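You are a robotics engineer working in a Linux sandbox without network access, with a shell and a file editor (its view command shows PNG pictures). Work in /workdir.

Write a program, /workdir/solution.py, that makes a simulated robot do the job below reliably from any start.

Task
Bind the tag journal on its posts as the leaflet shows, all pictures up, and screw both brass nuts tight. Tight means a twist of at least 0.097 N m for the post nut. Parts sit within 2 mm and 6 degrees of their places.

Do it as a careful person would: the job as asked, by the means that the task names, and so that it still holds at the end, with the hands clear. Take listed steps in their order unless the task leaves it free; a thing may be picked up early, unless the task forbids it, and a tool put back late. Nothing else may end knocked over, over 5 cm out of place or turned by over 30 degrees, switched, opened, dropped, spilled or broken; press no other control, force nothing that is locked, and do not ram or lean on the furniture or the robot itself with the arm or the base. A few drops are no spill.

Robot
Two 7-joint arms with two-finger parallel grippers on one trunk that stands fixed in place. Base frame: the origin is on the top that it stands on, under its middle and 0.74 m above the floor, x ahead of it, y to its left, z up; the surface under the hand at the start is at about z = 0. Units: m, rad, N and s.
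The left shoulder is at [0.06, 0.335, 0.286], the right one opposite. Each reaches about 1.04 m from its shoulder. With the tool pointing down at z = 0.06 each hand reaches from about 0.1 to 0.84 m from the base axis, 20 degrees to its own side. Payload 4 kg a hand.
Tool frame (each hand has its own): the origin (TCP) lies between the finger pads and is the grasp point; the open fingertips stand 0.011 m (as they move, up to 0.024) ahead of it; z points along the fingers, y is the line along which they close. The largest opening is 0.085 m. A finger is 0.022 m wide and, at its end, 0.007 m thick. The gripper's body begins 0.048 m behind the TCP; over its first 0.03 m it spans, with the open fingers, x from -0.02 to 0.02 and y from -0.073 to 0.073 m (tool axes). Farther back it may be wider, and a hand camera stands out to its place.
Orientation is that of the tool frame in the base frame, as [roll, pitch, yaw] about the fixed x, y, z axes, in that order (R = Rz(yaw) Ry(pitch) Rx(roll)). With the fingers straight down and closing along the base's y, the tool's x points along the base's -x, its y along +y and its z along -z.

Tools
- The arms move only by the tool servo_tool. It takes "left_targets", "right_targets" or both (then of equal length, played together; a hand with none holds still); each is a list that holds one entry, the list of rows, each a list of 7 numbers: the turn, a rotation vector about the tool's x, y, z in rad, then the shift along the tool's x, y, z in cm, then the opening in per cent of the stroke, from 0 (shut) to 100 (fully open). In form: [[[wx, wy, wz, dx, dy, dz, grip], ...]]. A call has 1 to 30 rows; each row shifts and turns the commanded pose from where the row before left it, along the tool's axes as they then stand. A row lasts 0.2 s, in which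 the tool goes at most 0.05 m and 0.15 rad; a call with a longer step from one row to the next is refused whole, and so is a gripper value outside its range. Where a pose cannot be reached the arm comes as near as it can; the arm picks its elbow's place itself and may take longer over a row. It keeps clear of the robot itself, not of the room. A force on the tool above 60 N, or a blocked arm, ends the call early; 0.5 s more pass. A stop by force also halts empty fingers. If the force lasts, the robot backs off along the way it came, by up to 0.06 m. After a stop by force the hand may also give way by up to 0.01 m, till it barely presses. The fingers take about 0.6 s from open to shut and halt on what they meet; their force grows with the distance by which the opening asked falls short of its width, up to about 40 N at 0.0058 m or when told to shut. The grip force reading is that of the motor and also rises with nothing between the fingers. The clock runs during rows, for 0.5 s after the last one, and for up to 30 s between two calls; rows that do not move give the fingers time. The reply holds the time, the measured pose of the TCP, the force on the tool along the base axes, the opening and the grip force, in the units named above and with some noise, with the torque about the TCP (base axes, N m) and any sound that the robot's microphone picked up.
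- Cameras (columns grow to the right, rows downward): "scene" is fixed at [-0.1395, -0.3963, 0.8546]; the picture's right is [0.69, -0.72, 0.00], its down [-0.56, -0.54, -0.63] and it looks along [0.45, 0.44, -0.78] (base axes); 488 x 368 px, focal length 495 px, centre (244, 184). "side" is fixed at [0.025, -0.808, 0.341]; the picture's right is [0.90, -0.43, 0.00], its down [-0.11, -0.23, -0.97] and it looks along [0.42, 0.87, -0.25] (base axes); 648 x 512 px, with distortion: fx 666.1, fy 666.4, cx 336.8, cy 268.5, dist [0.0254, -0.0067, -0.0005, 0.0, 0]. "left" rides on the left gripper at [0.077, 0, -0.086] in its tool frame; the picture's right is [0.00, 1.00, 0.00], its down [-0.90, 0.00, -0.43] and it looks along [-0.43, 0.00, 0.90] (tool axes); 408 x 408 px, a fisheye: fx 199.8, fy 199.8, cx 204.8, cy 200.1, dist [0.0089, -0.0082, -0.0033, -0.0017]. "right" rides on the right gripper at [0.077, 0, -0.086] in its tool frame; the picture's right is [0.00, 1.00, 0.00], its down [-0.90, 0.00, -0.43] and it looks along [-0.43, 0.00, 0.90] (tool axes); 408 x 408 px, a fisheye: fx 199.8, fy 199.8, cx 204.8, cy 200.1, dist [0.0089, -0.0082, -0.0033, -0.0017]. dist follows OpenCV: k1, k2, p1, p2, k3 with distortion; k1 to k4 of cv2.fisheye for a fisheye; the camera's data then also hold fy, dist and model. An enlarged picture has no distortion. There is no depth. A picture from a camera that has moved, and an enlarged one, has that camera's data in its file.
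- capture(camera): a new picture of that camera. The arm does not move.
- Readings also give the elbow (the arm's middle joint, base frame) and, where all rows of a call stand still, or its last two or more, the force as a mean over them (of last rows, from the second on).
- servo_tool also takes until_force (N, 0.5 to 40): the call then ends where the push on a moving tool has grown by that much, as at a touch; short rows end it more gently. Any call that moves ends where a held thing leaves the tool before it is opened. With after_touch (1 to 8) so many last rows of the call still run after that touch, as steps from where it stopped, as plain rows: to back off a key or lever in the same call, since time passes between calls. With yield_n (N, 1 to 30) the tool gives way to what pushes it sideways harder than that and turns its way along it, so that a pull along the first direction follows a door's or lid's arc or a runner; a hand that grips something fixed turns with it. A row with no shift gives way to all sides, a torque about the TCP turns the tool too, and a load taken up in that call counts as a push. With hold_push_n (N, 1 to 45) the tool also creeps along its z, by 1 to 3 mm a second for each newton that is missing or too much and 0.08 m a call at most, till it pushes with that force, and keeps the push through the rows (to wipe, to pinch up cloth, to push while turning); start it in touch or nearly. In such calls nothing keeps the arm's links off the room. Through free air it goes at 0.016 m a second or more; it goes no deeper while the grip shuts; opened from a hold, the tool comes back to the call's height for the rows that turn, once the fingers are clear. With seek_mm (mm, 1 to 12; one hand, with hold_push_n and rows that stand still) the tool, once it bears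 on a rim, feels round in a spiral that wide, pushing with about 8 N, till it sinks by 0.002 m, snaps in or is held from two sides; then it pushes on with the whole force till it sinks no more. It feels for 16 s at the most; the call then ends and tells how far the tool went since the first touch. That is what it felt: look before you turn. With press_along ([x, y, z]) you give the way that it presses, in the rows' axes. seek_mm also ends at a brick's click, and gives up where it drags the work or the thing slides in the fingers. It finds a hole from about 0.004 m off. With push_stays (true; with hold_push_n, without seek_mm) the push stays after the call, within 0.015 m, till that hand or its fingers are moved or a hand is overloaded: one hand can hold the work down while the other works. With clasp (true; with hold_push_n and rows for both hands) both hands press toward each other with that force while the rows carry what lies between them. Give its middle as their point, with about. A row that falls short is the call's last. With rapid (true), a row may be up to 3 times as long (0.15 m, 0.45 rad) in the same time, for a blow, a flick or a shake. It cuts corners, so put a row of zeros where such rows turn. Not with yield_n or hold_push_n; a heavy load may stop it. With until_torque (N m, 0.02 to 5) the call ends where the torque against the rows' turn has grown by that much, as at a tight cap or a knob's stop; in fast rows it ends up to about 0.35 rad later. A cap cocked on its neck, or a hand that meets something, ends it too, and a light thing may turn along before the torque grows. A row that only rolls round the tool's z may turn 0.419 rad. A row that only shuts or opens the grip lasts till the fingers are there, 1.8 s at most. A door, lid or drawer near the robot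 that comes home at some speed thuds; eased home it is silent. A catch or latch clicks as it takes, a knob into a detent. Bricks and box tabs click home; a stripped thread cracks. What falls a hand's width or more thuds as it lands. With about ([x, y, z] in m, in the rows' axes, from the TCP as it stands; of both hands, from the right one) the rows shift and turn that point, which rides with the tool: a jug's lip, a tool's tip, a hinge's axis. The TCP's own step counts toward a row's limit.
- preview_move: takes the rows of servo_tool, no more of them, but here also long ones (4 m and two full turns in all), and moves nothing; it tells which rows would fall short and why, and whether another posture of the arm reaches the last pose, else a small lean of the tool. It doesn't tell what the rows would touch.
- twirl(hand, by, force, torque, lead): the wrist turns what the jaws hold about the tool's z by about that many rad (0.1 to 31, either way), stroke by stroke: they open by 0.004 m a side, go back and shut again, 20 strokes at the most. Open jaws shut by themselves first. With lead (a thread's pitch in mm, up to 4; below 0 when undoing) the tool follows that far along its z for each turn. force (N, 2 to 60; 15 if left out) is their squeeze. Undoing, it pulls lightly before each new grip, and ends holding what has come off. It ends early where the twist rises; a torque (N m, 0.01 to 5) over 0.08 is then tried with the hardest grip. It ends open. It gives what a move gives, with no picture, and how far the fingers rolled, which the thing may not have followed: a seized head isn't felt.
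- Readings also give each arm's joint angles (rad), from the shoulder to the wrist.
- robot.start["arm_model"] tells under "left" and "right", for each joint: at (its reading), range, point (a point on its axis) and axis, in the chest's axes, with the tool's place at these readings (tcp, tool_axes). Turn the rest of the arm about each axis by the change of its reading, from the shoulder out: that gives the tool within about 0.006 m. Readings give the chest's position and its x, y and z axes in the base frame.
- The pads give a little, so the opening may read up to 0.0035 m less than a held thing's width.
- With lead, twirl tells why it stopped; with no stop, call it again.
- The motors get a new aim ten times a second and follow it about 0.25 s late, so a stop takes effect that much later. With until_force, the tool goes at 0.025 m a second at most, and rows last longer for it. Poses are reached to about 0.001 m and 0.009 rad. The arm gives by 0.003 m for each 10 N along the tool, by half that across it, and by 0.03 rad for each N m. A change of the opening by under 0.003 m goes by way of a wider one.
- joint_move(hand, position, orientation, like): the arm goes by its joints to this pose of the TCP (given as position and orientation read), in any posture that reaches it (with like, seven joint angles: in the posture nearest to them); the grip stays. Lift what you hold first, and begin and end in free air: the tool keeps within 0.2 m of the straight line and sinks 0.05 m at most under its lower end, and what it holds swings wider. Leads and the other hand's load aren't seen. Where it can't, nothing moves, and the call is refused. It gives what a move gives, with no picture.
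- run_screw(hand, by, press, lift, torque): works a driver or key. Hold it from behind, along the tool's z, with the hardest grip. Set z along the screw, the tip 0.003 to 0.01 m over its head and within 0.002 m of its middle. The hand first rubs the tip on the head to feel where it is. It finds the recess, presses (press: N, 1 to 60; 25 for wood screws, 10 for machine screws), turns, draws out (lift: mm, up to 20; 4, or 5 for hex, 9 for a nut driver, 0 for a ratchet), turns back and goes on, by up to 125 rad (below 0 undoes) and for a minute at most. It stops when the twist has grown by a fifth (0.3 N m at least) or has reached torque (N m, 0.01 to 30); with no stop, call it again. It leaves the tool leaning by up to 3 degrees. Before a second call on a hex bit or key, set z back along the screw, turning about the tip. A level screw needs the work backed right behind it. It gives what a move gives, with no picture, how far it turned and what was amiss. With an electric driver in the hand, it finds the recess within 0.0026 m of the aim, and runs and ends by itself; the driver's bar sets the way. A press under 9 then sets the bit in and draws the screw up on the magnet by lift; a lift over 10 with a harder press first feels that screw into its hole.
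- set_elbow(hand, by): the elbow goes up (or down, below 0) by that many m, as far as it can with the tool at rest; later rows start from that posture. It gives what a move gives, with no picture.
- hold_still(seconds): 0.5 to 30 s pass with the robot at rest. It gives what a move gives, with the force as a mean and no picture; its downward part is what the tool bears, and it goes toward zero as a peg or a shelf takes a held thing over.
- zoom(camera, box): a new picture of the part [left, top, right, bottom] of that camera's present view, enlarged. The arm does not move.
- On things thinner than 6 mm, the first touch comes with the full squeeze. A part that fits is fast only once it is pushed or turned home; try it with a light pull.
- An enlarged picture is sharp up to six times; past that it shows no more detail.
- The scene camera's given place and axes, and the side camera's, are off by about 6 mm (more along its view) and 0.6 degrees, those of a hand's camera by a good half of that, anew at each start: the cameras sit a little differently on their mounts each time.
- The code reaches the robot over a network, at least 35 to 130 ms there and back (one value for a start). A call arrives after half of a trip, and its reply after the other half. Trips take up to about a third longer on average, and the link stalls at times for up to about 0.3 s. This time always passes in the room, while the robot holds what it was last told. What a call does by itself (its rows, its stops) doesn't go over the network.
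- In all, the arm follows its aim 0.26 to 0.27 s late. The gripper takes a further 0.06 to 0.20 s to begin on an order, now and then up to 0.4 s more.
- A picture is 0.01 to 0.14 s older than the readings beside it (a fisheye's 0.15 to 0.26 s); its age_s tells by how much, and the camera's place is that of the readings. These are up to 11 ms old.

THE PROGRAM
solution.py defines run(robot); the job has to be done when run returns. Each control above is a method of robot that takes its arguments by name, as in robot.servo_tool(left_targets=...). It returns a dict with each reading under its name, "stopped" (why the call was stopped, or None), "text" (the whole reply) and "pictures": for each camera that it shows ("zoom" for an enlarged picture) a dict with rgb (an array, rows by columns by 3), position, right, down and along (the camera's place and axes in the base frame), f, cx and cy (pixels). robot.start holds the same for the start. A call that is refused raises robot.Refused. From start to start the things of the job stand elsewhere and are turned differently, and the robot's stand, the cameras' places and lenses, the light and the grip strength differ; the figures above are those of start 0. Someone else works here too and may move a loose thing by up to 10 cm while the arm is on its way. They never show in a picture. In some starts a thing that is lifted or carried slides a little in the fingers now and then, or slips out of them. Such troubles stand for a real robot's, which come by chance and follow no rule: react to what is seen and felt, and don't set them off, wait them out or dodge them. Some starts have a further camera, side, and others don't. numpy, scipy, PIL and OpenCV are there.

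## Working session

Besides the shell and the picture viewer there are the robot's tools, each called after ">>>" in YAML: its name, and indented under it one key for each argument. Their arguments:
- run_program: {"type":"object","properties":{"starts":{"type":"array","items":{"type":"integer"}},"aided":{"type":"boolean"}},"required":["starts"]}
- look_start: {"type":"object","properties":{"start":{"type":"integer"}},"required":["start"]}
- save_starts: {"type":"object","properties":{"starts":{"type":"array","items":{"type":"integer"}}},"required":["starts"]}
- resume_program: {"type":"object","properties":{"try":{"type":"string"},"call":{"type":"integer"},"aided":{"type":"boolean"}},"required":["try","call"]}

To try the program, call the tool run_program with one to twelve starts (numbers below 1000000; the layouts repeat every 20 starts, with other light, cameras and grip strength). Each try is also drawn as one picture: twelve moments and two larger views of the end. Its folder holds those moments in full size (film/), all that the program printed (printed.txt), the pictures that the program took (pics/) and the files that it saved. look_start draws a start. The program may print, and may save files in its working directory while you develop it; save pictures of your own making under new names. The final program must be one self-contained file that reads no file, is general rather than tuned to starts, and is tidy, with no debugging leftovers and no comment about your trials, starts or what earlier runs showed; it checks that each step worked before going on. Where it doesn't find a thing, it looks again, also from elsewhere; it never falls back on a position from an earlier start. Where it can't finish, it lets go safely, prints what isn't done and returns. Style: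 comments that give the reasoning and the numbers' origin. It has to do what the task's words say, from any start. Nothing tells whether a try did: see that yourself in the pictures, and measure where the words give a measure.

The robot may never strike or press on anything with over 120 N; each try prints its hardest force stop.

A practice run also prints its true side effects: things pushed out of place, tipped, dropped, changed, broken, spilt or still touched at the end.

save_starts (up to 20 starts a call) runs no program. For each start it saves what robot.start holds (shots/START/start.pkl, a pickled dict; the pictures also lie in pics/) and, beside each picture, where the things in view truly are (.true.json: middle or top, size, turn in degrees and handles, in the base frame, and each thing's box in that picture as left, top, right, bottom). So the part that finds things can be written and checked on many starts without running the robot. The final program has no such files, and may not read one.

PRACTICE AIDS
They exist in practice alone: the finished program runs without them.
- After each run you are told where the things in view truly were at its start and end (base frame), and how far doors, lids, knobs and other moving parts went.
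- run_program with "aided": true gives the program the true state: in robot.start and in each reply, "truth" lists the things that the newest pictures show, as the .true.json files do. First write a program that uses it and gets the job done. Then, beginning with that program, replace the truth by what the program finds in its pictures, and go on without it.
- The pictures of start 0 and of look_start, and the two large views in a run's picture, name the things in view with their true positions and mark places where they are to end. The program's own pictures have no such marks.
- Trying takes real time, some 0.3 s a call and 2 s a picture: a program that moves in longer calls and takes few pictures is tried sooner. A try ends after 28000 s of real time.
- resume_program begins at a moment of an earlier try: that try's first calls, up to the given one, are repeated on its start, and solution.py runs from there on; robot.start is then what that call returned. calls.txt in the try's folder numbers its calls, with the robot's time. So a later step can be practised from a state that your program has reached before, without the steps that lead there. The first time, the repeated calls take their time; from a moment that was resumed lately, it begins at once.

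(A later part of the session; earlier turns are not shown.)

```bash
cd /workdir/dev; cat src/f_bench.py src/g_stack.py
```

```text
# ----------------------------------------------------------------------------- the bench

LOOKOUTS = {"left": (0.52, 0.30), "right": (0.10, -0.16, -0.42)}    # y; 0.3 m shows from each
# Heading, lean, and where the cover lies ahead of and beside the tool's axis. Turning the
# hand shows where the camera sits; shifting it shows how the camera is turned.
CALIBRATION_LOOKS = [(1.57, 0, 0.06, -0.06), (1.57, 0, 0.06, 0.06), (1.57, -0.25, 0.035, 0),
                     (0.8, 0.2, 0.035, 0), (0, 0, 0.01, 0), (0, 0, 0.1, 0), (-0.5, -0.2, 0.035, 0)]


class Bench:
    """The two arms and what they have seen of the table."""

    def __init__(self, robot):
        self.arms = [Arm(robot, "right"), Arm(robot, "left")]
        self.views = [View(arm.lens, arm) for arm in self.arms]
        self.emptied = []            # places where the views show something that has gone
        self.rests = []              # (part, pose) of places that parts were taken from
        self.jig = self.leaflet = None
        self.stack = [ENDPAPER]      # what lies in the jig, from the bottom up

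    def use(self, arm):
        for other in self.arms:
            if other is not arm:
                other.park()
        return arm

    def let_go(self):
        """After a trouble: put back whatever a hand still holds, and lift the hands."""
        for arm in self.arms:
            if arm.picked_at is not None and arm.gap > 2 * MM:
                arm.put_down(arm.picked_at)
            arm.picked_at = None
            if arm.aim[2, 3] < TRAVEL_HEIGHT - 0.01:
                arm.move(raised(arm.aim))

    def top(self, arm, count=None):
        """The pose of the stack's top face, or of the face of its lowest so many parts."""
        return shifted(arm.jig, UP * sum(part.thickness for part in self.stack[:count]))

    def shift_posts(self, was, now):
        change = levelled(now) @ inverse(was)
        change[2, 3] = 0
        for arm in self.arms:
            arm.jig = change @ arm.jig
        self.jig = self.arms[0].jig

    def follow_posts(self, arm):
        """The cover has play in the jig and the jig can slide: see where the topmost page
        or cover now lies (a strip is too short to give the turn)."""
        count = 1 + max(k for k, part in enumerate(self.stack) if not part.is_strip)
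        marker, was = replace(self.stack[count - 1], hidden=0.012), self.top(arm, count)
        now = locate([arm.look_at(marker, was, 0.015)], marker, was, ON_THE_STACK, STACK_MOVED)
        if now is not None:
            self.shift_posts(was, now)
        return now is not None

    def check_jig(self, arm):
        """Make sure, with a thing in the hand over it, that nobody has moved the jig."""
        plate = shifted(arm.jig, -UP * 3 * MM)
        pose, score = match_colour([arm.look_at(JIG, plate, 0.012)], pattern_of(JIG, 4 * MM), plate,
                                   np.array(STACK_MOVED))
        if score < 0.25 or distance(pose, plate) > 0.01:
            raise Trouble("the jig is not where it was")

    def find_stack(self):
        """After a trouble and a new survey: go over the stack and place the posts anew."""
        arm = self.use(self.arms[0])
        for _, seen in self.sightings(pattern_of(JIG, 4 * MM),
                                      yaw_of(self.jig) + np.arange(-1.4, 1.41, 0.07))[:1]:
            if np.linalg.norm((seen - self.jig)[:2, 3]) > 0.015:
                self.shift_posts(self.jig, seen)
        arm.opening = 100.0
        arm.travel(raised(frame(apply(arm.jig, [0.02, 0, 0]), hand_axes(np.pi / 2 * np.sign(self.jig[1, 0])))))
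        return arm

    def get_ready(self, again):
        if not again:
            for arm in self.arms:    # up and back from the leaflet, which is 0.265 m high
                arm.move(frame([0.36, arm.aim[1, 3], 0.36], arm.aim[:3, :3]), 0.04)
            for arm in sorted(self.arms, key=lambda arm: -arm.side * arm.aim[1, 3]):
                arm.park()
        if not all(self.find_posts(arm) for arm in self.arms):
            raise Trouble("the jig and its posts were not found")
        self.jig = self.arms[0].jig
        for arm in self.arms:        # the leaflet's foot is at least 0.07 m beyond this
            arm.lane = (0.2, apply(self.jig, JIG.middle)[0] + 0.12)
        self.survey()

    def find_posts(self, arm):
        """Look at the back cover from several sides, to place it and calibrate the camera."""
        seen = self.sightings(pattern_of(JIG, 4 * MM), np.arange(0, np.pi, np.pi / 36))
        if not seen:
            return False
        guess = shifted(seen[0][1], UP * (BACK_COVER_TOP - PART_TOP))
        views = []
        for heading, lean, ahead, aside in CALIBRATION_LOOKS:
            axes = hand_axes(-arm.side * heading, lean)
            pose = arm.within_reach(frame(apply(guess, JIG.middle) - axes @ [ahead, aside, 0.1], axes))
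            if arm.reaches(pose):
                self.use(arm).travel(pose)
                views.append(arm.zoom(apply(guess, ENDPAPER.corners(0.018))))
        arm.mount = np.zeros(6)
        if len(views) < 3 or calibrate(arm, views, guess) < 0.7:
            return False
        # The endpaper looks the same from both ends; the posts stand at one of them.
        ends = [arm.jig, arm.jig @ frame(2 * JIG.middle, turn("z", np.pi))]
        shafts = np.array([[0, y * POST_SPACING, z * POST_HEIGHT] for y in (-0.5, 0.5)
                           for z in (0.1, 0.3, 0.5, 0.7, 0.9)])
        brass = [np.mean([sample(view.share("brass"), view.project(apply(end, shafts))) for view in views])
                 for end in ends]
        arm.jig = ends[int(np.argmax(brass))]
        return max(brass) > 2 * min(brass) + 0.1

    def survey(self, attempt=0):
        """New pictures of the whole table from above; each attempt looks from elsewhere."""
        self.views, self.emptied = [], []
        aside = (0.0, 0.05, -0.05)[attempt % 3]
        for arm in sorted(self.arms, key=lambda arm: arm.parked):
            arm.opening = 100.0      # wide open, the fingers hide least
            for y in np.array(LOOKOUTS[arm.name]) + aside:
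                self.use(arm).travel(frame([arm.lane[1] - abs(aside), y, 0.25], hand_axes(0.0)))
                for span in ((0.06, 0.34), (0.32, 0.60)):
                    self.views.append(arm.zoom([[x, y + side, 0.01] for x in span
                                                for side in (-0.15, 0, 0.15)]))
        if self.jig is not None and self.leaflet is None:
            self.find_leaflet()

    def find_leaflet(self):
        views = self.views + [View(arm.lens, arm) for arm in self.arms]
        seen = [(score, pose, view) for view in views
                for score, pose in spot(view, LEAFLET, np.arange(-0.16, 0.17, 0.04))
                if pose[0, 3] > view.arm.lane[1] + 0.03]
        if seen:
            _, pose, view = max(seen, key=lambda sighting: sighting[0])
            self.leaflet, _ = match_colour([view], LEAFLET, pose,
                                           np.array([6 * MM, 6 * MM] + [1e-4] * 3 + [0.04]), 3 * MM)

    def sightings(self, pattern, yaws):
        """(score, pose) wherever the views from above show this pattern, best first."""
        seen = sorted((sighting for view in self.views for sighting in spot(view, pattern, yaws)),
                      key=lambda sighting: -sighting[0])
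        kept, taken = [], list(self.emptied)
        for score, pose in seen:
            middle = apply(pose, pattern.points.mean(axis=0))
            if all(np.linalg.norm((middle - place)[:2]) > 0.02 for place in taken):
                kept.append((score, pose))
                taken.append(middle)
        return kept

    def free_places(self):
        """Places round which the views from above show 6 cm of bare table, mat or board."""
        places = grid((0.17, 0.6), (-0.53, 0.53), 0.0, 0.002)
        free = np.zeros(places.shape[:2], bool)
        for view in self.views:
            fine = cv2.GaussianBlur(view.colours(), (0, 0), 1.5).astype(np.float32)
            edges = abs(fine - cv2.GaussianBlur(fine, (0, 0), 4)).max(axis=2)
            # The mat's grain gives up to 0.04, the rim of any thing over 0.1.
            bare = (sample(edges, view.project(places)) < 0.05) & view.shows(places)
            free |= cv2.erode(bare.astype(np.uint8), np.ones((31, 31)), borderValue=0) > 0
        return places[::15, ::15][free[::15, ::15]]

    def beside(self, arm, pose):
        """A pose some 5 cm from this one, for a second look."""
        options = [shifted(pose, 0.05 * sign * pose[:3, axis] * [1, 1, 0])
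                   for axis, sign in ((1, 1), (1, -1), (0, -1), (0, 1))]
        return next((option for option in options
                     if arm.reaches(option) and self.clearance(option, STROKE) > 0.015), pose)

    def room(self, points):
        """How far points are from the leaflet, the trunk, the arms' columns and the walls."""
        x, y, _ = points.T
        jig_x, jig_y, _ = apply(self.jig, JIG.middle)
        distances = [np.hypot(x - SHOULDER[0], abs(y) - SHOULDER[1]) - 0.047,
                     np.hypot(x, y) - 0.045, jig_x + 0.44 - x, jig_y + 0.69 - y,
                     box_distance(points, [-0.1, -0.025, 0], [0.07, 0.025, 0.1])]
        # Until it is found, the leaflet counts as standing all along the back.
        leaflet = frame([jig_x + 0.18, 0, 0]) if self.leaflet is None else self.leaflet
        deep, along, high = apply(inverse(leaflet), points).T
        face = high * np.cos(LEAFLET_SLOPE) - deep * np.sin(LEAFLET_SLOPE)
        beside = abs(along) - LEAFLET_SIZE[1] / 2 if self.leaflet is not None else face
        distances.append(np.max([face, -deep, beside, high - LEAFLET_SIZE[2]], axis=0))
        return np.min(distances, axis=0)

    def clearance(self, pose, gap):
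        """The least room that any piece of the hand has at this pose."""
        fingers = [[x, side * (gap / 2 + 0.003), finger_length(gap) - back, 0.006]
                   for x in (-0.006, 0.006) for side in (1, -1) for back in (0.006, 0.03)]
        balls = np.vstack([HAND_BALLS, fingers])
        centres = apply(pose, balls[:, :3])
        in_jig = apply(inverse(self.jig), centres)
        low, high = JIG.corners(0)[[1, -2]]
        room = np.minimum(self.room(centres), box_distance(in_jig, low, high))
        body = slice(len(HAND_BALLS))    # the fingers are meant to come close to these:
        room[body] = np.min([room[body], centres[body, 2] - BOARD_TOP,
                             box_distance(in_jig[body], [-0.011, -0.03, 0], [0.105, 0.03, 0.05])], axis=0)
        return float((room - balls[:, 3]).min())


# ------------------------------------------------------------------------------ stacking

TIP_BELOW = 2.5 * MM     # the fingertips reach this far under a part, so the pads cover its edge


def grip_width(part):
    """Strips lie with their ends on rails, so they are gripped across, like the pages."""
    return part.length[1] - part.length[0] if part.is_strip else 2 * part.half_width


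def grips(part):
    """Ways to hold a part: (cost, the tool's pose in the part's frame). The fingers close
    next to the holes, where a push from the posts cannot lever the part round."""
    for lean in (0, -0.1, 0.1, -0.2, 0.2, -0.3, 0.3, -0.4, 0.4):
        for heading in (np.pi / 2, -np.pi / 2) if part.is_strip else (0, np.pi):
            axes = hand_axes(heading, lean)
            tip = np.array([0.0 if part.is_strip else 0.005, 0.0,
                            FINGER_HALF_WIDTH * abs(np.sin(lean)) - part.thickness - TIP_BELOW])
            # With the camera over a page's free end, the fingers hide least of the page.
            yield (abs(lean) + 0.05 * (heading == np.pi),
                   frame(tip - axes[:, 2] * finger_length(grip_width(part)), axes))


def seats(bench, arm, part):
    """Where the part belongs; a strip may go on either way round."""
    seat = shifted(bench.top(arm), UP * part.thickness)
    return [seat, seat @ frame(axes=turn("z", np.pi))] if part.is_strip else [seat]


def ways(bench, part, pose, arm, goals):
    """(cost, arm, grip, goal) for each way of taking a part from a pose to one of the goals."""
    for cost, grip in grips(part):
        room = bench.clearance(pose @ grip, grip_width(part) + 0.012)
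        for goal in goals:
            ends = [pose @ grip, goal @ grip]
            if room > -5 * MM and all(arm.reaches(p) and arm.reaches(raised(p)) for p in ends):
                rolls = sum(abs(arm.posture(p)[2]) for p in ends)
                span = max(np.linalg.norm(p[:3, 3] - arm.shoulder) for p in ends)
                yield cost + 0.02 * rolls + 0.3 * span + 40 * max(0.01 - room, 0), arm, grip, goal


def ways_to_posts(bench, part, pose, arms):
    return [way for arm in arms for way in ways(bench, part, pose, arm, seats(bench, arm, part))]


def plan(bench, part, pose, arms):
    """The best arm, grip and goal for a part at this pose. Where no one grip serves both
    there and at the posts, the goal is a free place from which one does."""
    options = ways_to_posts(bench, part, pose, arms)
    if not options:
        stops = [place for other, place in bench.rests if other.length == part.length
                 and ways_to_posts(bench, part, place, bench.arms)]
        options = [way for arm in arms for way in ways(bench, part, pose, arm, stops)]
    if not options:
        raise Trouble(f"the {part.name} lies out of reach")
    return min(options, key=lambda option: option[0])[1:]


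def on_posts(arm, pose):
    return np.linalg.norm((pose - arm.jig)[:2, 3]) < 5 * MM and pose[2, 3] > arm.jig[2, 3]


def find_part(bench, part):
    """Go over to each place where the part was seen, until close looks confirm it. It takes
    two of them, from different sides, to tell how high a thin thing lies."""
    yaws = np.arange(0, np.pi if part.is_strip else 2 * np.pi, np.pi / 24)
    for _, guess in bench.sightings(pattern_of(part, 3 * MM), yaws)[:8]:
        middle = apply(guess, part.middle)
        if bench.room(middle[None])[0] < 5 * MM:
            continue
        try:
            arm, grip, _ = plan(bench, part, guess, bench.arms)
        except Trouble:
            continue
        bench.emptied.append(middle)
        bench.use(arm).opening = (grip_width(part) + 0.012) / STROKE * 100
        arm.travel(bench.beside(arm, raised(guess @ grip)))
        first = arm.look_at(part, guess, 0.03)
        pose = locate([first], part, guess, LYING_FLAT, LYING_ANYHOW)
        if pose is None:
            continue
        arm.move(raised(levelled(pose) @ grip), 0.025)
        pose = locate([first, arm.look_at(part, pose, 0.008)], part, pose, AS_EXPECTED, SLID)
        if pose is not None:
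            return arm, pose
    raise Trouble(f"the {part.name} was not found")


def lower_onto_posts(bench, arm, part, grip, seat):
    """See how the part lies in the fingers, line its holes up with the posts and slide it down."""
    over = shifted(seat, UP * (arm.jig[2, 3] + POST_HEIGHT + 0.014 - seat[2, 3]))
    arm.travel(over @ grip)
    bench.check_jig(arm)
    for _ in range(2):
        held = arm.pose @ inverse(grip)
        held = locate([arm.look_at(part, held, 0.012)], part, held, AS_EXPECTED, SLID)
        if held is None or not arm.holds(grip_width(part)):
            raise Trouble(f"the {part.name} is not seen in the fingers")
        grip = inverse(held) @ arm.pose
        arm.move(over @ grip)
        # The fingertips may meet the stack first; from there the part slides down by itself.
        tips = [[x, 0, finger_length(arm.gap)] for x in (-FINGER_HALF_WIDTH, FINGER_HALF_WIDTH)]
        under = max(-apply(grip, tips)[:, 2].min() - part.thickness, 0)
        # A hole can catch on a post's tip, or on the shoulder where its thread ends. Swaying
        # pushes the post to one side of the hole, and on the way back passes through the middle.
        for attempt in range(6):
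            arm.feel(shifted(arm.aim, UP * ((seat @ grip - arm.aim)[2, 3] - MM)), 3)
            if not arm.holds(grip_width(part)):
                raise Trouble(f"the {part.name} left the fingers")
            if (arm.pose - seat @ grip)[2, 3] < under + 2.5 * MM:
                return
            arm.wiggle(seat[:3, :3] @ turn("z", 1.2 * attempt) @ [(1.8 + attempt / 4) * MM, 0, 0])
        arm.move(over @ grip)
    raise Trouble(f"the {part.name} did not go on the posts")


def lies_on_stack(bench, arm, part):
    """See whether the part lies in its place, and if so count it to the stack."""
    seat = seats(bench, arm, part)[0]
    marker = part if part.is_strip else replace(part, hidden=0.012)
    pose = locate([arm.look_at(marker, seat, 0.012)], marker, seat, ON_THE_STACK, STACK_MOVED)
    if pose is None or abs(yaw_of(inverse(seat) @ pose)) > 0.15:
        return False
    bench.stack.append(part)
    return True


def stack_part(bench, part, again):
    if again:
        arm = bench.find_stack()
        done = lies_on_stack(bench, arm, part)
        bench.follow_posts(arm)
        if done:
            return
    for _ in range(2):
        arm, pose = find_part(bench, part)
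        arm, grip, goal = plan(bench, part, pose, [arm])
        arm.travel(raised(pose @ grip))
        arm.pick_up(pose @ grip, grip_width(part))
        if not on_posts(arm, pose):
            bench.rests.append((part, pose))
        if on_posts(arm, goal):
            lower_onto_posts(bench, arm, part, grip, goal)
            arm.release()
            if lies_on_stack(bench, arm, part):
                bench.follow_posts(arm)
                return
            break
        arm.put_down(goal @ grip)
        bench.survey()
    raise Trouble(f"the {part.name} does not lie on the stack")
```

```bash
cd /workdir/dev; cat src/c_view.py src/d_shape.py src/e_nut.py
```

```text
# ------------------------------------------------------------------------------ pictures

# Colours as log(red / green), log(blue / green) and log(green), each less the table's:
# so taken they hardly change with the light or the camera. Medians over sample pictures.
COLOURS = {
    "table": (0.0, 0.0, -0.1), "mat": (-0.03, 0.07, -0.5), "board": (0.14, -0.28, -0.2),
    "paper": (0.055, -0.13, 0.0), "walnut": (0.19, -0.10, -0.85), "black": (0.04, -0.01, -1.2),
    "pink": (0.32, 0.05, -0.28), "yellow": (0.12, -0.54, -0.2), "blue": (-0.20, 0.17, -0.26),
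    "orange": (0.37, -0.43, -0.36), "green": (-0.27, -0.15, -0.65),
    "leather": (0.50, -0.40, -0.75), "sage": (-0.12, -0.07, -0.35)}
COLOUR_SPREAD = np.array([0.04, 0.05, 0.22])    # shadows change the last one most
SHEEN = 0.1    # the lamp's gleam adds white to a colour, about this share of the table's


def to_pixels(lens, points):
    """Project points given in the camera's axes; pixel (0, 0) is centred on (0, 0)."""
    x, y, z = np.moveaxis(points, -1, 0)
    if lens.get("model") == "fisheye":
        radius = np.hypot(x, y) + 1e-12
        angle = np.arctan2(radius, z)
        scale = angle * np.polyval([*lens["dist"][::-1], 1], angle ** 2) / radius
    else:
        scale = 1 / np.maximum(z, 1e-6)
    return np.stack([x * scale * lens["f"] + lens["cx"] - 0.5,
                     y * scale * lens.get("fy", lens["f"]) + lens["cy"] - 0.5], axis=-1)


def sample(image, pixels):
    pixels = pixels.astype(np.float32)
    rows = pixels.reshape(-1, pixels.shape[-2], 2)
    values = cv2.remap(image, rows, None, cv2.INTER_LINEAR, borderMode=cv2.BORDER_REPLICATE)
    return values.reshape(pixels.shape[:-1] + image.shape[2:])


def log_colour(rgb):
    red, green, blue = np.moveaxis(np.log(rgb + 1), -1, 0)
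    return np.stack([red - green, blue - green, green], axis=-1)


def grid(x_range, y_range, z, cell):
    x, y = np.meshgrid(np.arange(*x_range, cell), np.arange(*y_range, cell))
    return np.stack([x, y, np.full_like(x, z)], axis=-1)


class View:
    """A picture from a hand camera, with the place it was taken from."""

    def __init__(self, picture, arm):
        self.lens, self.arm = picture, arm
        self.rgb = picture["rgb"].astype(np.float32)
        axes = np.column_stack([picture["right"], picture["down"], picture["along"]])
        self.given = frame(picture["position"], Rotation.from_matrix(axes).as_matrix())
        self.tool = self.given @ inverse(CAMERA)
        self.gap = arm.gap
        self.shares = None

    @property
    def camera(self):
        return nudged(self.given, self.arm.mount)

    def project(self, points):
        return to_pixels(self.lens, apply(inverse(self.camera), points))

    def pixel_size(self, point):
        return float(np.linalg.norm(point - self.given[:3, 3]) / self.lens["f"])

    def shows(self, points, margin=0.7 * MM):
        """Which points are in the picture and not behind the hand's own body or fingers."""
        pixels = self.project(points)
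        seen = ((pixels > 2) & (pixels < np.array(self.rgb.shape[1::-1]) - 3)).all(axis=-1)
        sight = apply(inverse(self.camera), points)
        seen &= sight[..., 2] > 0.53 * np.linalg.norm(sight, axis=-1)    # the lens's circle
        eye = apply(inverse(self.tool), self.camera[:3, 3])
        rays = apply(inverse(self.tool), points) - eye + 1e-9
        inner, tip = self.gap / 2 - margin, finger_length(self.gap) + margin
        wide = FINGER_HALF_WIDTH + margin
        blocks = [((-0.04, -0.08, -0.2), (0.021, 0.08, -0.047))]
        for side in (1, -1):
            blocks.append(((-wide, side * inner, -0.06), (wide, side * (self.gap / 2 + 0.011), tip)))
            blocks.append(((-0.02, side * (inner + 0.006), -0.06), (0.02, side * 0.08, tip - 0.036)))
        for low, high in blocks:
            a, b = (low - eye) / rays, (high - eye) / rays
            enter, leave = np.minimum(a, b).max(axis=-1), np.maximum(a, b).min(axis=-1)
            seen &= (enter > leave) | (enter > 1) | (leave < 0)
        return seen

    def colours(self):
        return log_colour(cv2.GaussianBlur(self.rgb, (0, 0), 0.7)) - self.arm.white

    def share(self, names):
        """For each pixel, how surely it has one of these colours and none of the others (0 to 1)."""
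        if self.shares is None:
            colours = self.colours()
            weights = {key: colour_likeness(colours, mean) for key, mean in COLOURS.items()}
            total = sum(weights.values())
            self.shares = {key: w / total for key, w in weights.items()}
            # Brass has every brightness, but always far less blue than the boards.
            self.shares["brass"] = np.clip((-colours[..., 1] - 0.35) / 0.3, 0, 1)
        return sum(self.shares[name] for name in names.split()).astype(np.float32)


def colour_likeness(colours, mean):
    """A long-tailed bell round a known colour, drawn out the way that a gleam changes it."""
    rgb = np.exp(np.array([mean[0], 0, mean[1]]) + mean[2])
    gleam = log_colour(255 * (rgb + SHEEN)) - log_colour(255 * rgb)
    whiten = np.linalg.cholesky(np.linalg.inv(np.diag(COLOUR_SPREAD ** 2) + np.outer(gleam, gleam)))
    return (1 + (((colours - mean) @ whiten) ** 2).sum(axis=-1) / 4) ** -4


def table_colour(view):
    """Most of what a camera sees from above is the grey table: the commonest light tint."""
    points = grid((0.1, 0.6), (-0.6, 0.6), 0.0, 0.005)
    rgb = sample(view.rgb, view.project(points))[view.shows(points)]
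    colours = log_colour(rgb[rgb.max(axis=1) < 250])
    colours = colours[colours[:, 2] > np.median(colours[:, 2]) - 0.2]
    grey = colours[colours[:, 1] > np.percentile(colours[:, 1], 80) - 0.1]
    return np.r_[np.median(grey[:, :2], axis=0), np.percentile(grey[:, 2], 70)]


# ----------------------------------------------------------------- shapes and their poses

POST_SPACING, POST_HEIGHT = 0.037, 0.040
HOLE_RADIUS = 0.003


@dataclass(frozen=True)
class Part:
    """A flat part, as measured in close-ups. Its origin is on its top face, midway between
    the holes; x runs from there to the free end, y from hole to hole."""
    name: str
    colour: str
    length: tuple           # from and to, along x
    half_width: float
    thickness: float
    picture: tuple = None   # a light patch in the colour: x from and to, half its width
    line: tuple = None      # a printed frame: x from and to, half its width, 1 if it is dark
    hidden: float = -1.0    # up to this x its edges do not show

    @property
    def is_strip(self):
        return self.length[1] < 0.01

    @property
    def middle(self):
        return np.array([sum(self.length) / 2, 0.0, 0.0])

    def corners(self, margin):
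        return np.array([[x, y, z] for x in (self.length[0] - margin, self.length[1] + margin)
                         for y in (-self.half_width - margin, self.half_width + margin)
                         for z in (0, -self.thickness)])


def page(colour):
    return Part(colour + " page block", colour, (-0.007, 0.0992), 0.027, 0.004,
                (0.065, 0.089, 0.014), (0.0101, 0.0951, 0.0235, 1))


SPACER = Part("spacer strip", "black", (-0.007, 0.007), 0.027, 0.003)
LEATHER = Part("leather strip", "leather", (-0.007, 0.007), 0.027, 0.003)
FRONT_COVER = Part("front cover", "green", (-0.011, 0.103), 0.029, 0.003,
                   (0.036, 0.074, 0.012), (0.0131, 0.0969, 0.024, -1))
# The jig shows as a walnut plate round the back cover; both share the parts' origin.
JIG = Part("binding jig", "walnut", (-0.038, 0.130), 0.057, 0.029, (-0.014, 0.106, 0.032))
ENDPAPER = Part("endpaper", "paper table board", (-0.007, 0.099), 0.025, 0.0)
BACK_COVER_TOP, BOARD_TOP, PART_TOP = 0.029, 0.008, 0.019    # parts lie on low rests
# Steps 2 to 11 of the leaflet; step 1, the back cover, lies ready in the jig.
STEPS = [page("pink"), SPACER, page("yellow"), SPACER, page("blue"), SPACER, page("orange"),
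         SPACER, FRONT_COVER, LEATHER]
# How far a part may be from where it is expected: three shifts and three turns.
LYING_FLAT = [8 * MM, 8 * MM, 6 * MM, 0.01, 0.01, 0.1]
LYING_ANYHOW = [0.015, 0.015, 0.015, 0.2, 0.15, 0.15]
AS_EXPECTED = [2 * MM] * 3 + [0.03] * 3
SLID = [6 * MM] * 3 + [0.15] * 3
ON_THE_STACK = [3 * MM, 3 * MM, 0.3 * MM, 0.001, 0.001, 0.04]
STACK_MOVED = [0.012, 0.012, 0.3 * MM, 0.001, 0.001, 0.1]


def sides(x_from, x_to, half_width, inset, spacing):
    """Points along a rectangle short of its corners, each followed by its outward normal."""
    xs = np.linspace(x_from + inset, x_to - inset, int((x_to - x_from) / spacing))
    ys = np.linspace(inset - half_width, half_width - inset, int(2 * half_width / spacing))
    return np.array([[x, s * half_width, 0, 0, s, 0] for s in (-1, 1) for x in xs]
                    + [[x, y, 0, s, 0, 0] for x, s in ((x_from, -1), (x_to, 1)) for y in ys])


def circle(radius, count):
    angles = np.arange(count) * 2 * np.pi / count
    out = np.column_stack([np.cos(angles), np.sin(angles), np.zeros(count)])
    return np.hstack([radius * out, out])


@dataclass
class Pattern:
    """Points of a thing that have a colour, and points close by that do not."""
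    colour: str
    inside: np.ndarray
    outside: np.ndarray

    def __post_init__(self):
        self.points = np.vstack([self.inside, self.outside])
        self.weights = np.r_[np.full(len(self.inside), 1 / len(self.inside)),
                             np.full(len(self.outside), -1 / len(self.outside))]


def pattern_of(part, margin):
    """Points this far to either side of the part's outline, and in its picture."""
    outline = sides(*part.length, part.half_width, margin, (2.5 if part.is_strip else 4) * MM)
    outside = outline[:, :3] + margin * outline[:, 3:]
    if part.picture:
        x_from, x_to, half = part.picture
        patch = grid((x_from + margin, x_to - margin / 2), (margin - half, half - margin / 2),
                     0.0, (x_to - x_from) / 6)
        outside = np.vstack([outside, patch.reshape(-1, 3)])
    return Pattern(part.colour, outline[:, :3] - margin * outline[:, 3:], outside)


def on_leaflet(places):
    """Places (y from its middle and height, in mm) on the leaflet's sloping face."""
    return np.array([[z / np.tan(LEAFLET_SLOPE), y, z] for y, z in places]) * MM


# The leaflet is known by the four green books in its bottom row, each with a light oval.
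LEAFLET_SLOPE, LEAFLET_SIZE = np.radians(55), np.array([0.193, 0.42, 0.265])
LEAFLET = Pattern(
    "green sage",
    on_leaflet([(y, z) for y in (-186, -116) for z in (24, 39, 54)]
               + [(-62, 62), (1, 47), (57, 42), (97, 38), (138, 42), (177, 38)]),
    on_leaflet([(-151, 39), (-31, 54), (78, 41), (158, 41), (-92, 40)]
               + [(y, z) for y in (-155, 57, 97, 145) for z in (12, 68)]))


def spot(view, pattern, yaws):
    """Where in a picture from above a thing may lie flat: (score, pose) for each place."""
    cell = 0.002
    middle = pattern.points.mean(axis=0)
    places = view.camera[:3, 3] * [1, 1, 0] + grid((-0.42, 0.3), (-0.36, 0.36),
                                                   middle[2] or PART_TOP, cell)
    share = sample(view.share(pattern.colour), view.project(places)) * view.shows(places, 4 * MM)
    size = int(np.linalg.norm(pattern.points - middle, axis=1).max() / cell) + 1
    best, best_yaw = np.zeros_like(share), np.zeros_like(share)
    for yaw in yaws if share.max() > 0.5 else []:
        kernel = np.zeros((2 * size + 1, 2 * size + 1), np.float32)
        cells = np.round((pattern.points - middle) @ turn("z", yaw).T / cell).astype(int) + size
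        np.add.at(kernel, (cells[:, 1], cells[:, 0]), pattern.weights)
        score = cv2.filter2D(share, -1, kernel, borderType=cv2.BORDER_CONSTANT)
        best_yaw[score > best] = yaw
        best = np.maximum(best, score)
    found = []
    while best.max() > 0.25 and len(found) < 12:
        row, column = np.unravel_index(best.argmax(), best.shape)
        pose = frame(places[row, column], turn("z", best_yaw[row, column])) @ frame(-middle)
        found.append((float(best.max()), pose))
        cv2.circle(best, (int(column), int(row)), size, 0, -1)
    return found


def match_colour(views, pattern, guess, spread, blur=MM):
    """The pose near a guess at which a pattern best parts its colour from the rest, and its
    score. Poses are drawn at random, each round about the best of the round before."""
    shares = [cv2.GaussianBlur(view.share(pattern.colour), (0, 0),
                               max(blur / view.pixel_size(guess[:3, 3]), 0.5)) for view in views]
    random = np.random.default_rng(0)
    mean, scatter = np.zeros(6), np.diag(np.square(spread))
    for _ in range(8):
        tried = random.multivariate_normal(mean, scatter, 1200)
        turns = Rotation.from_rotvec(tried[:, 3:]).as_matrix()
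        placed = apply(guess, pattern.points @ turns.transpose(0, 2, 1) + tried[:, None, :3])
        scores = np.zeros(len(tried))
        for view, share in zip(views, shares):
            seen = view.shows(apply(nudged(guess, mean), pattern.points))
            if seen.mean() < 0.3:
                return guess, 0.0
            scores += (sample(share, view.project(placed[:, seen])) @ pattern.weights[seen]
                       / seen.mean() / len(views))
        best = tried[np.argsort(0.01 * ((tried / spread) ** 2).sum(axis=1) - scores)[:50]]
        mean, scatter = best.mean(axis=0), 1.5 * np.cov(best.T)
    return nudged(guess, mean), float(scores.max())


def contours(part, eye):
    """The part's edges as seen from eye (in its frame): rows of a point, the normal that
    leaves the part's colour, and a kind (0 a step, 1 a dark line, -1 a light line)."""
    outline = sides(*part.length, part.half_width, 2.5 * MM, (1.2 if part.is_strip else 3) * MM)
    if part.thickness == 0:
        return np.column_stack([outline, np.zeros(len(outline))])
    holes = np.vstack([circle(HOLE_RADIUS, 24) * [1, 1, 1, -1, -1, -1] + [0, y, 0, 0, 0, 0]
                       for y in (-POST_SPACING / 2, POST_SPACING / 2)])
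    outline_wall, hole_wall = (((eye - rim[:, :3]) * rim[:, 3:]).sum(axis=1) > 0
                               for rim in (outline, holes))
    if part.is_strip:
        # A strip's walls are as dark as its top, so where one shows its foot is the edge;
        # in a hole only that much of the foot counts as the near rim leaves in sight.
        outline[outline_wall, 2] = holes[hole_wall, 2] = -part.thickness
        sight = (eye - holes[:, :3]) / eye[2] * part.thickness * np.where(hole_wall, 1, -1)[:, None]
        through = np.linalg.norm((sight - HOLE_RADIUS * holes[:, 3:])[:, :2], axis=1) < HOLE_RADIUS
        steps = np.vstack([outline, holes[through]])
        return np.column_stack([steps, np.zeros(len(steps))])
    steps = np.vstack([outline[~outline_wall], holes])
    steps = steps[steps[:, 0] > part.hidden]
    line = sides(*part.line[:3], 5 * MM, 3 * MM)
    return np.vstack([np.column_stack([steps, np.zeros(len(steps))]),
                      np.column_stack([line, np.full(len(line), part.line[3])])])


def find_edges(view, pose, model, reach):
    """Search across each contour point in sight, this far, for the edge in the picture.
    Gives the points in sight, the pixels found, the normals there, and which were found."""
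    model = model[view.shows(apply(pose, model[:, :3]))]
    points, kinds = model[:, :3], model[:, 6:]
    if len(points) < 12:
        raise Trouble("too little of the thing is in sight")
    at = view.project(apply(pose, points))
    along = view.project(apply(pose, points + 1e-4 * np.cross(UP, model[:, 3:6]))) - at
    along /= np.linalg.norm(along, axis=1, keepdims=True)
    across = along[:, ::-1] * [1, -1]
    outward = view.project(apply(pose, points + 1e-4 * model[:, 3:6])) - at
    across *= np.sign((across * outward).sum(axis=1, keepdims=True))
    pixel = view.pixel_size(apply(pose, points.mean(axis=0)))
    span = max(reach / pixel, 1.5)
    steps = np.arange(-span - 5, span + 5, 0.25)
    lines = at[:, None] + steps[:, None] * across[:, None]
    profiles = sum(sample(view.rgb, lines + k * along[:, None]) for k in (-1, 0, 1)) / 3
    # A step is where the colour leaves the part's own fastest.
    own = np.median(sample(view.rgb, view.project(apply(pose, points - 1.5 * MM * model[:, 3:6]))),
                    axis=0)
    leaving = gaussian_filter1d(np.linalg.norm(profiles - own, axis=2), 4, order=1) * 4
    ridge = gaussian_filter1d(profiles.mean(axis=2), 6, order=2, truncate=6) * 32
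    response = np.where(kinds == 0, leaving, ridge * kinds)
    peaks = (response >= np.roll(response, 1, axis=1)) & (response > np.roll(response, -1, axis=1))
    merit = response * peaks * (abs(steps) <= span) * np.exp(-(steps / span) ** 2)
    best = np.clip(merit.argmax(axis=1), 1, len(steps) - 2)
    before, top, after = (response[np.arange(len(at)), best + k] for k in (-1, 0, 1))
    offset = steps[best] + np.clip((before - after) / (before - 2 * top + after - 1e-9), -1, 1) / 8
    return points, at + offset[:, None] * across, across, merit.max(axis=1) > 0.8


def edge_errors(view, pose, edges):
    points, pixels, across, found = edges
    return ((view.project(apply(pose, points)) - pixels) * across).sum(axis=1)[found]


def fit_edges(views, part, guess, prior, spread):
    """Refine a pose on the part's edges; also gives the share of them that lie as they
    should, in the view that agrees least."""
    pose = guess
    pixels = [view.pixel_size(guess[:3, 3]) for view in views]
    for reach in (2.5 * MM, 1.5 * MM, 0.8 * MM, 0.5 * MM):
        edges = [find_edges(view, pose, contours(part, apply(inverse(pose), view.camera[:3, 3])), reach)
                 for view in views]

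        def errors(change):
            trial = nudged(pose, change)
            drift = np.r_[apply(inverse(prior), trial[:3, 3]), turn_between(prior, trial)]
            return np.concatenate([edge_errors(view, trial, found) for view, found in zip(views, edges)]
                                  + [drift / spread])

        change = least_squares(errors, np.zeros(6), loss="cauchy", x_scale=MM,
                               f_scale=max(reach / max(pixels) / 4, 0.5), max_nfev=25).x
        pose = nudged(pose, change)
    return pose, min((abs(edge_errors(view, pose, found)) < max(0.25 * MM / pixel, 0.7)).sum()
                     / len(found[0]) for view, found, pixel in zip(views, edges, pixels))


def locate(views, part, guess, *spreads):
    """The part's pose near a guess, or None. A spread tells how far off each of its six
    freedoms may be; they are tried in turn until most of the part's edges are in place."""
    best, least = None, 0.4      # shadows and other shapes stay under these two limits
    for spread in map(np.array, spreads):
        if part.is_strip:
            spread[4] = 0.005    # whatever it lies on or between keeps it level across
        rough, score = match_colour(views, pattern_of(part, 2 * MM), guess, spread)
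        if score > 0.42:
            pose, agreement = fit_edges(views, part, rough, guess, spread)
            if agreement > least:
                best, least = pose, agreement + 0.1
            if agreement > 0.7:
                break
    return best


def calibrate(arm, views, guess):
    """Fit the camera's mount and the level back cover's pose together, on the sharp border
    of the endpaper as seen from several sides. Returns the share of edges that agree."""
    model = contours(ENDPAPER, UP)
    # The mount is stated to be off by some 3 mm and 0.006 rad, an arm's heights by under 1 mm.
    expected = np.array([3 * MM] * 3 + [0.006] * 3 + [1, 1, 0.5 * MM, 1, 0.5])

    def cover(values):
        return nudged(guess, np.r_[values[6:9], 0, 0, values[9]])

    def errors(values, edges):
        arm.mount = values[:6]
        # Blur lets the light paper look a little larger: values[10], in pixels.
        return np.concatenate([edge_errors(view, cover(values), found) + values[10]
                               for view, found in zip(views, edges)] + [values / expected / 2])

    values, edges = np.r_[arm.mount, np.zeros(5)], []
    for view in views:
        # The first search for edges needs each picture's own rough pose of the paper.
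        rough, _ = match_colour([view], pattern_of(ENDPAPER, 2 * MM), guess,
                                np.array([8 * MM] * 3 + [0.01, 0.01, 0.07]))
        edges.append(find_edges(view, rough, model, 2.5 * MM))
    for reach, scale in ((1.5 * MM, 2.0), (0.8 * MM, 0.7), (0.6 * MM, 0.4), (0.6 * MM, 0.4)):
        values = least_squares(errors, values, args=(edges,), loss="cauchy", f_scale=scale,
                               x_scale=np.minimum(expected, 0.01)).x
        arm.mount = values[:6]
        edges = [find_edges(view, cover(values), model, reach) for view in views]
    arm.jig = cover(values)
    return float((abs(errors(values, edges)) < 0.7).sum() / sum(len(e[0]) for e in edges))


# A nut's pose is that of its knurled wall, z along its axis; a 2 mm dome comes on top of that.
NUT_WIDTH, NUT_WALL, BORE_RADIUS = 0.0148, 0.0113, 0.0032    # fitted to close-ups
NUT = Pattern("brass", circle(5.5 * MM, 12)[:, :3], circle(13 * MM, 24)[:, :3])
NUT_RIMS = np.vstack([circle(NUT_WIDTH / 2, 72)[:, :3] + UP * end * NUT_WALL / 2 for end in (-1, 1)])
NUT_SIDES = circle(1, 48)[:, :2]     # the directions in a picture in which its extent is measured


def nut_extent(view, pose):
    return (view.project(apply(pose, NUT_RIMS)) @ NUT_SIDES.T).max(axis=0)


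def seen_extent(view, pose, reach):
    """How far the brass reaches to each side, searched this far round a nut at that pose.
    Sides that the fingers hide come as nan."""
    rims = apply(pose, NUT_RIMS)
    outermost = rims[(view.project(rims) @ NUT_SIDES.T).argmax(axis=0)]
    span = reach / view.pixel_size(pose[:3, 3])
    steps = np.arange(-span - 6, span + 6, 0.25)
    lines = view.project(outermost)[:, None] + steps[:, None] * NUT_SIDES[:, None]
    blue = sample(view.colours()[..., 1].astype(np.float32), lines)
    rise = gaussian_filter1d(blue, 5, order=1) * (abs(steps) <= span)
    extent = nut_extent(view, pose) + steps[rise.argmax(axis=1)]
    return np.where(view.shows(outermost), extent, np.nan)


def fit_nut(views, guess, spread):
    """Refine a nut's pose on its outline; also gives the share of the outline that agrees.
    A seventh unknown takes up the 0.1 mm by which blur makes it look larger or smaller."""
    values, spread = np.zeros(7), np.r_[spread, 0.1 * MM]

    def errors(values, extents):
        pose = nudged(guess, values)
        gaps = np.concatenate([(nut_extent(view, pose) - extent) * view.pixel_size(pose[:3, 3])
                               for view, extent in zip(views, extents)]) + values[6]
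        return np.r_[gaps[np.isfinite(gaps)] / (0.15 * MM), values / spread]

    for reach in (3 * MM, 2 * MM, 1.2 * MM, 1.2 * MM):
        extents = [seen_extent(view, nudged(guess, values), reach) for view in views]
        values = least_squares(errors, values, args=(extents,), loss="cauchy", f_scale=reach / MM,
                               x_scale=spread, max_nfev=25).x
    gaps = errors(values, extents)[:-7]
    return nudged(guess, values), (abs(gaps) < 2).sum() / max(len(gaps), 12)


def bore_contrast(view, pose):
    """How much darker the nut's upper face turns within 1 mm at the rim of a bore, if it has one."""
    inner, outer = (log_colour(sample(view.rgb, view.project(apply(
        pose, circle(BORE_RADIUS + side * 0.5 * MM, 36)[:, :3] + UP * NUT_WALL / 2))))[:, 2]
                    for side in (-1, 1))
    return float(np.percentile(outer - inner, 30))


def locate_nut(views, guess):
    """A nut near a guess: its pose and the quarter turns that bring its dome up, or None."""
    for spread in (8 * MM, 25 * MM):
        rough, score = match_colour(views, NUT, frame(guess), np.array([spread] * 3 + [1e-4] * 3))
        if score < 0.3:
            continue
        pose, agreement = fit_nut(views, rough, [5 * MM] * 3 + [1e-4] * 3)
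        # A bore gives a contrast over 0.3, the dome's gleams under 0.05.
        quarters = 2 * (np.mean([bore_contrast(view, pose) for view in views]) > 0.15)
        for heading in np.arange(0, np.pi, np.pi / 6) if agreement < 0.9 else []:
            on_its_side = frame(rough[:3, 3], turn("z", heading) @ turn("y", np.pi / 2))
            fit = fit_nut(views, on_its_side, [5 * MM] * 3 + [0.3, 1e-4, 1e-4])
            if fit[1] > agreement:
                (pose, agreement), quarters = fit, 1
        if agreement > 0.6:
            return pose, quarters
    return None
```

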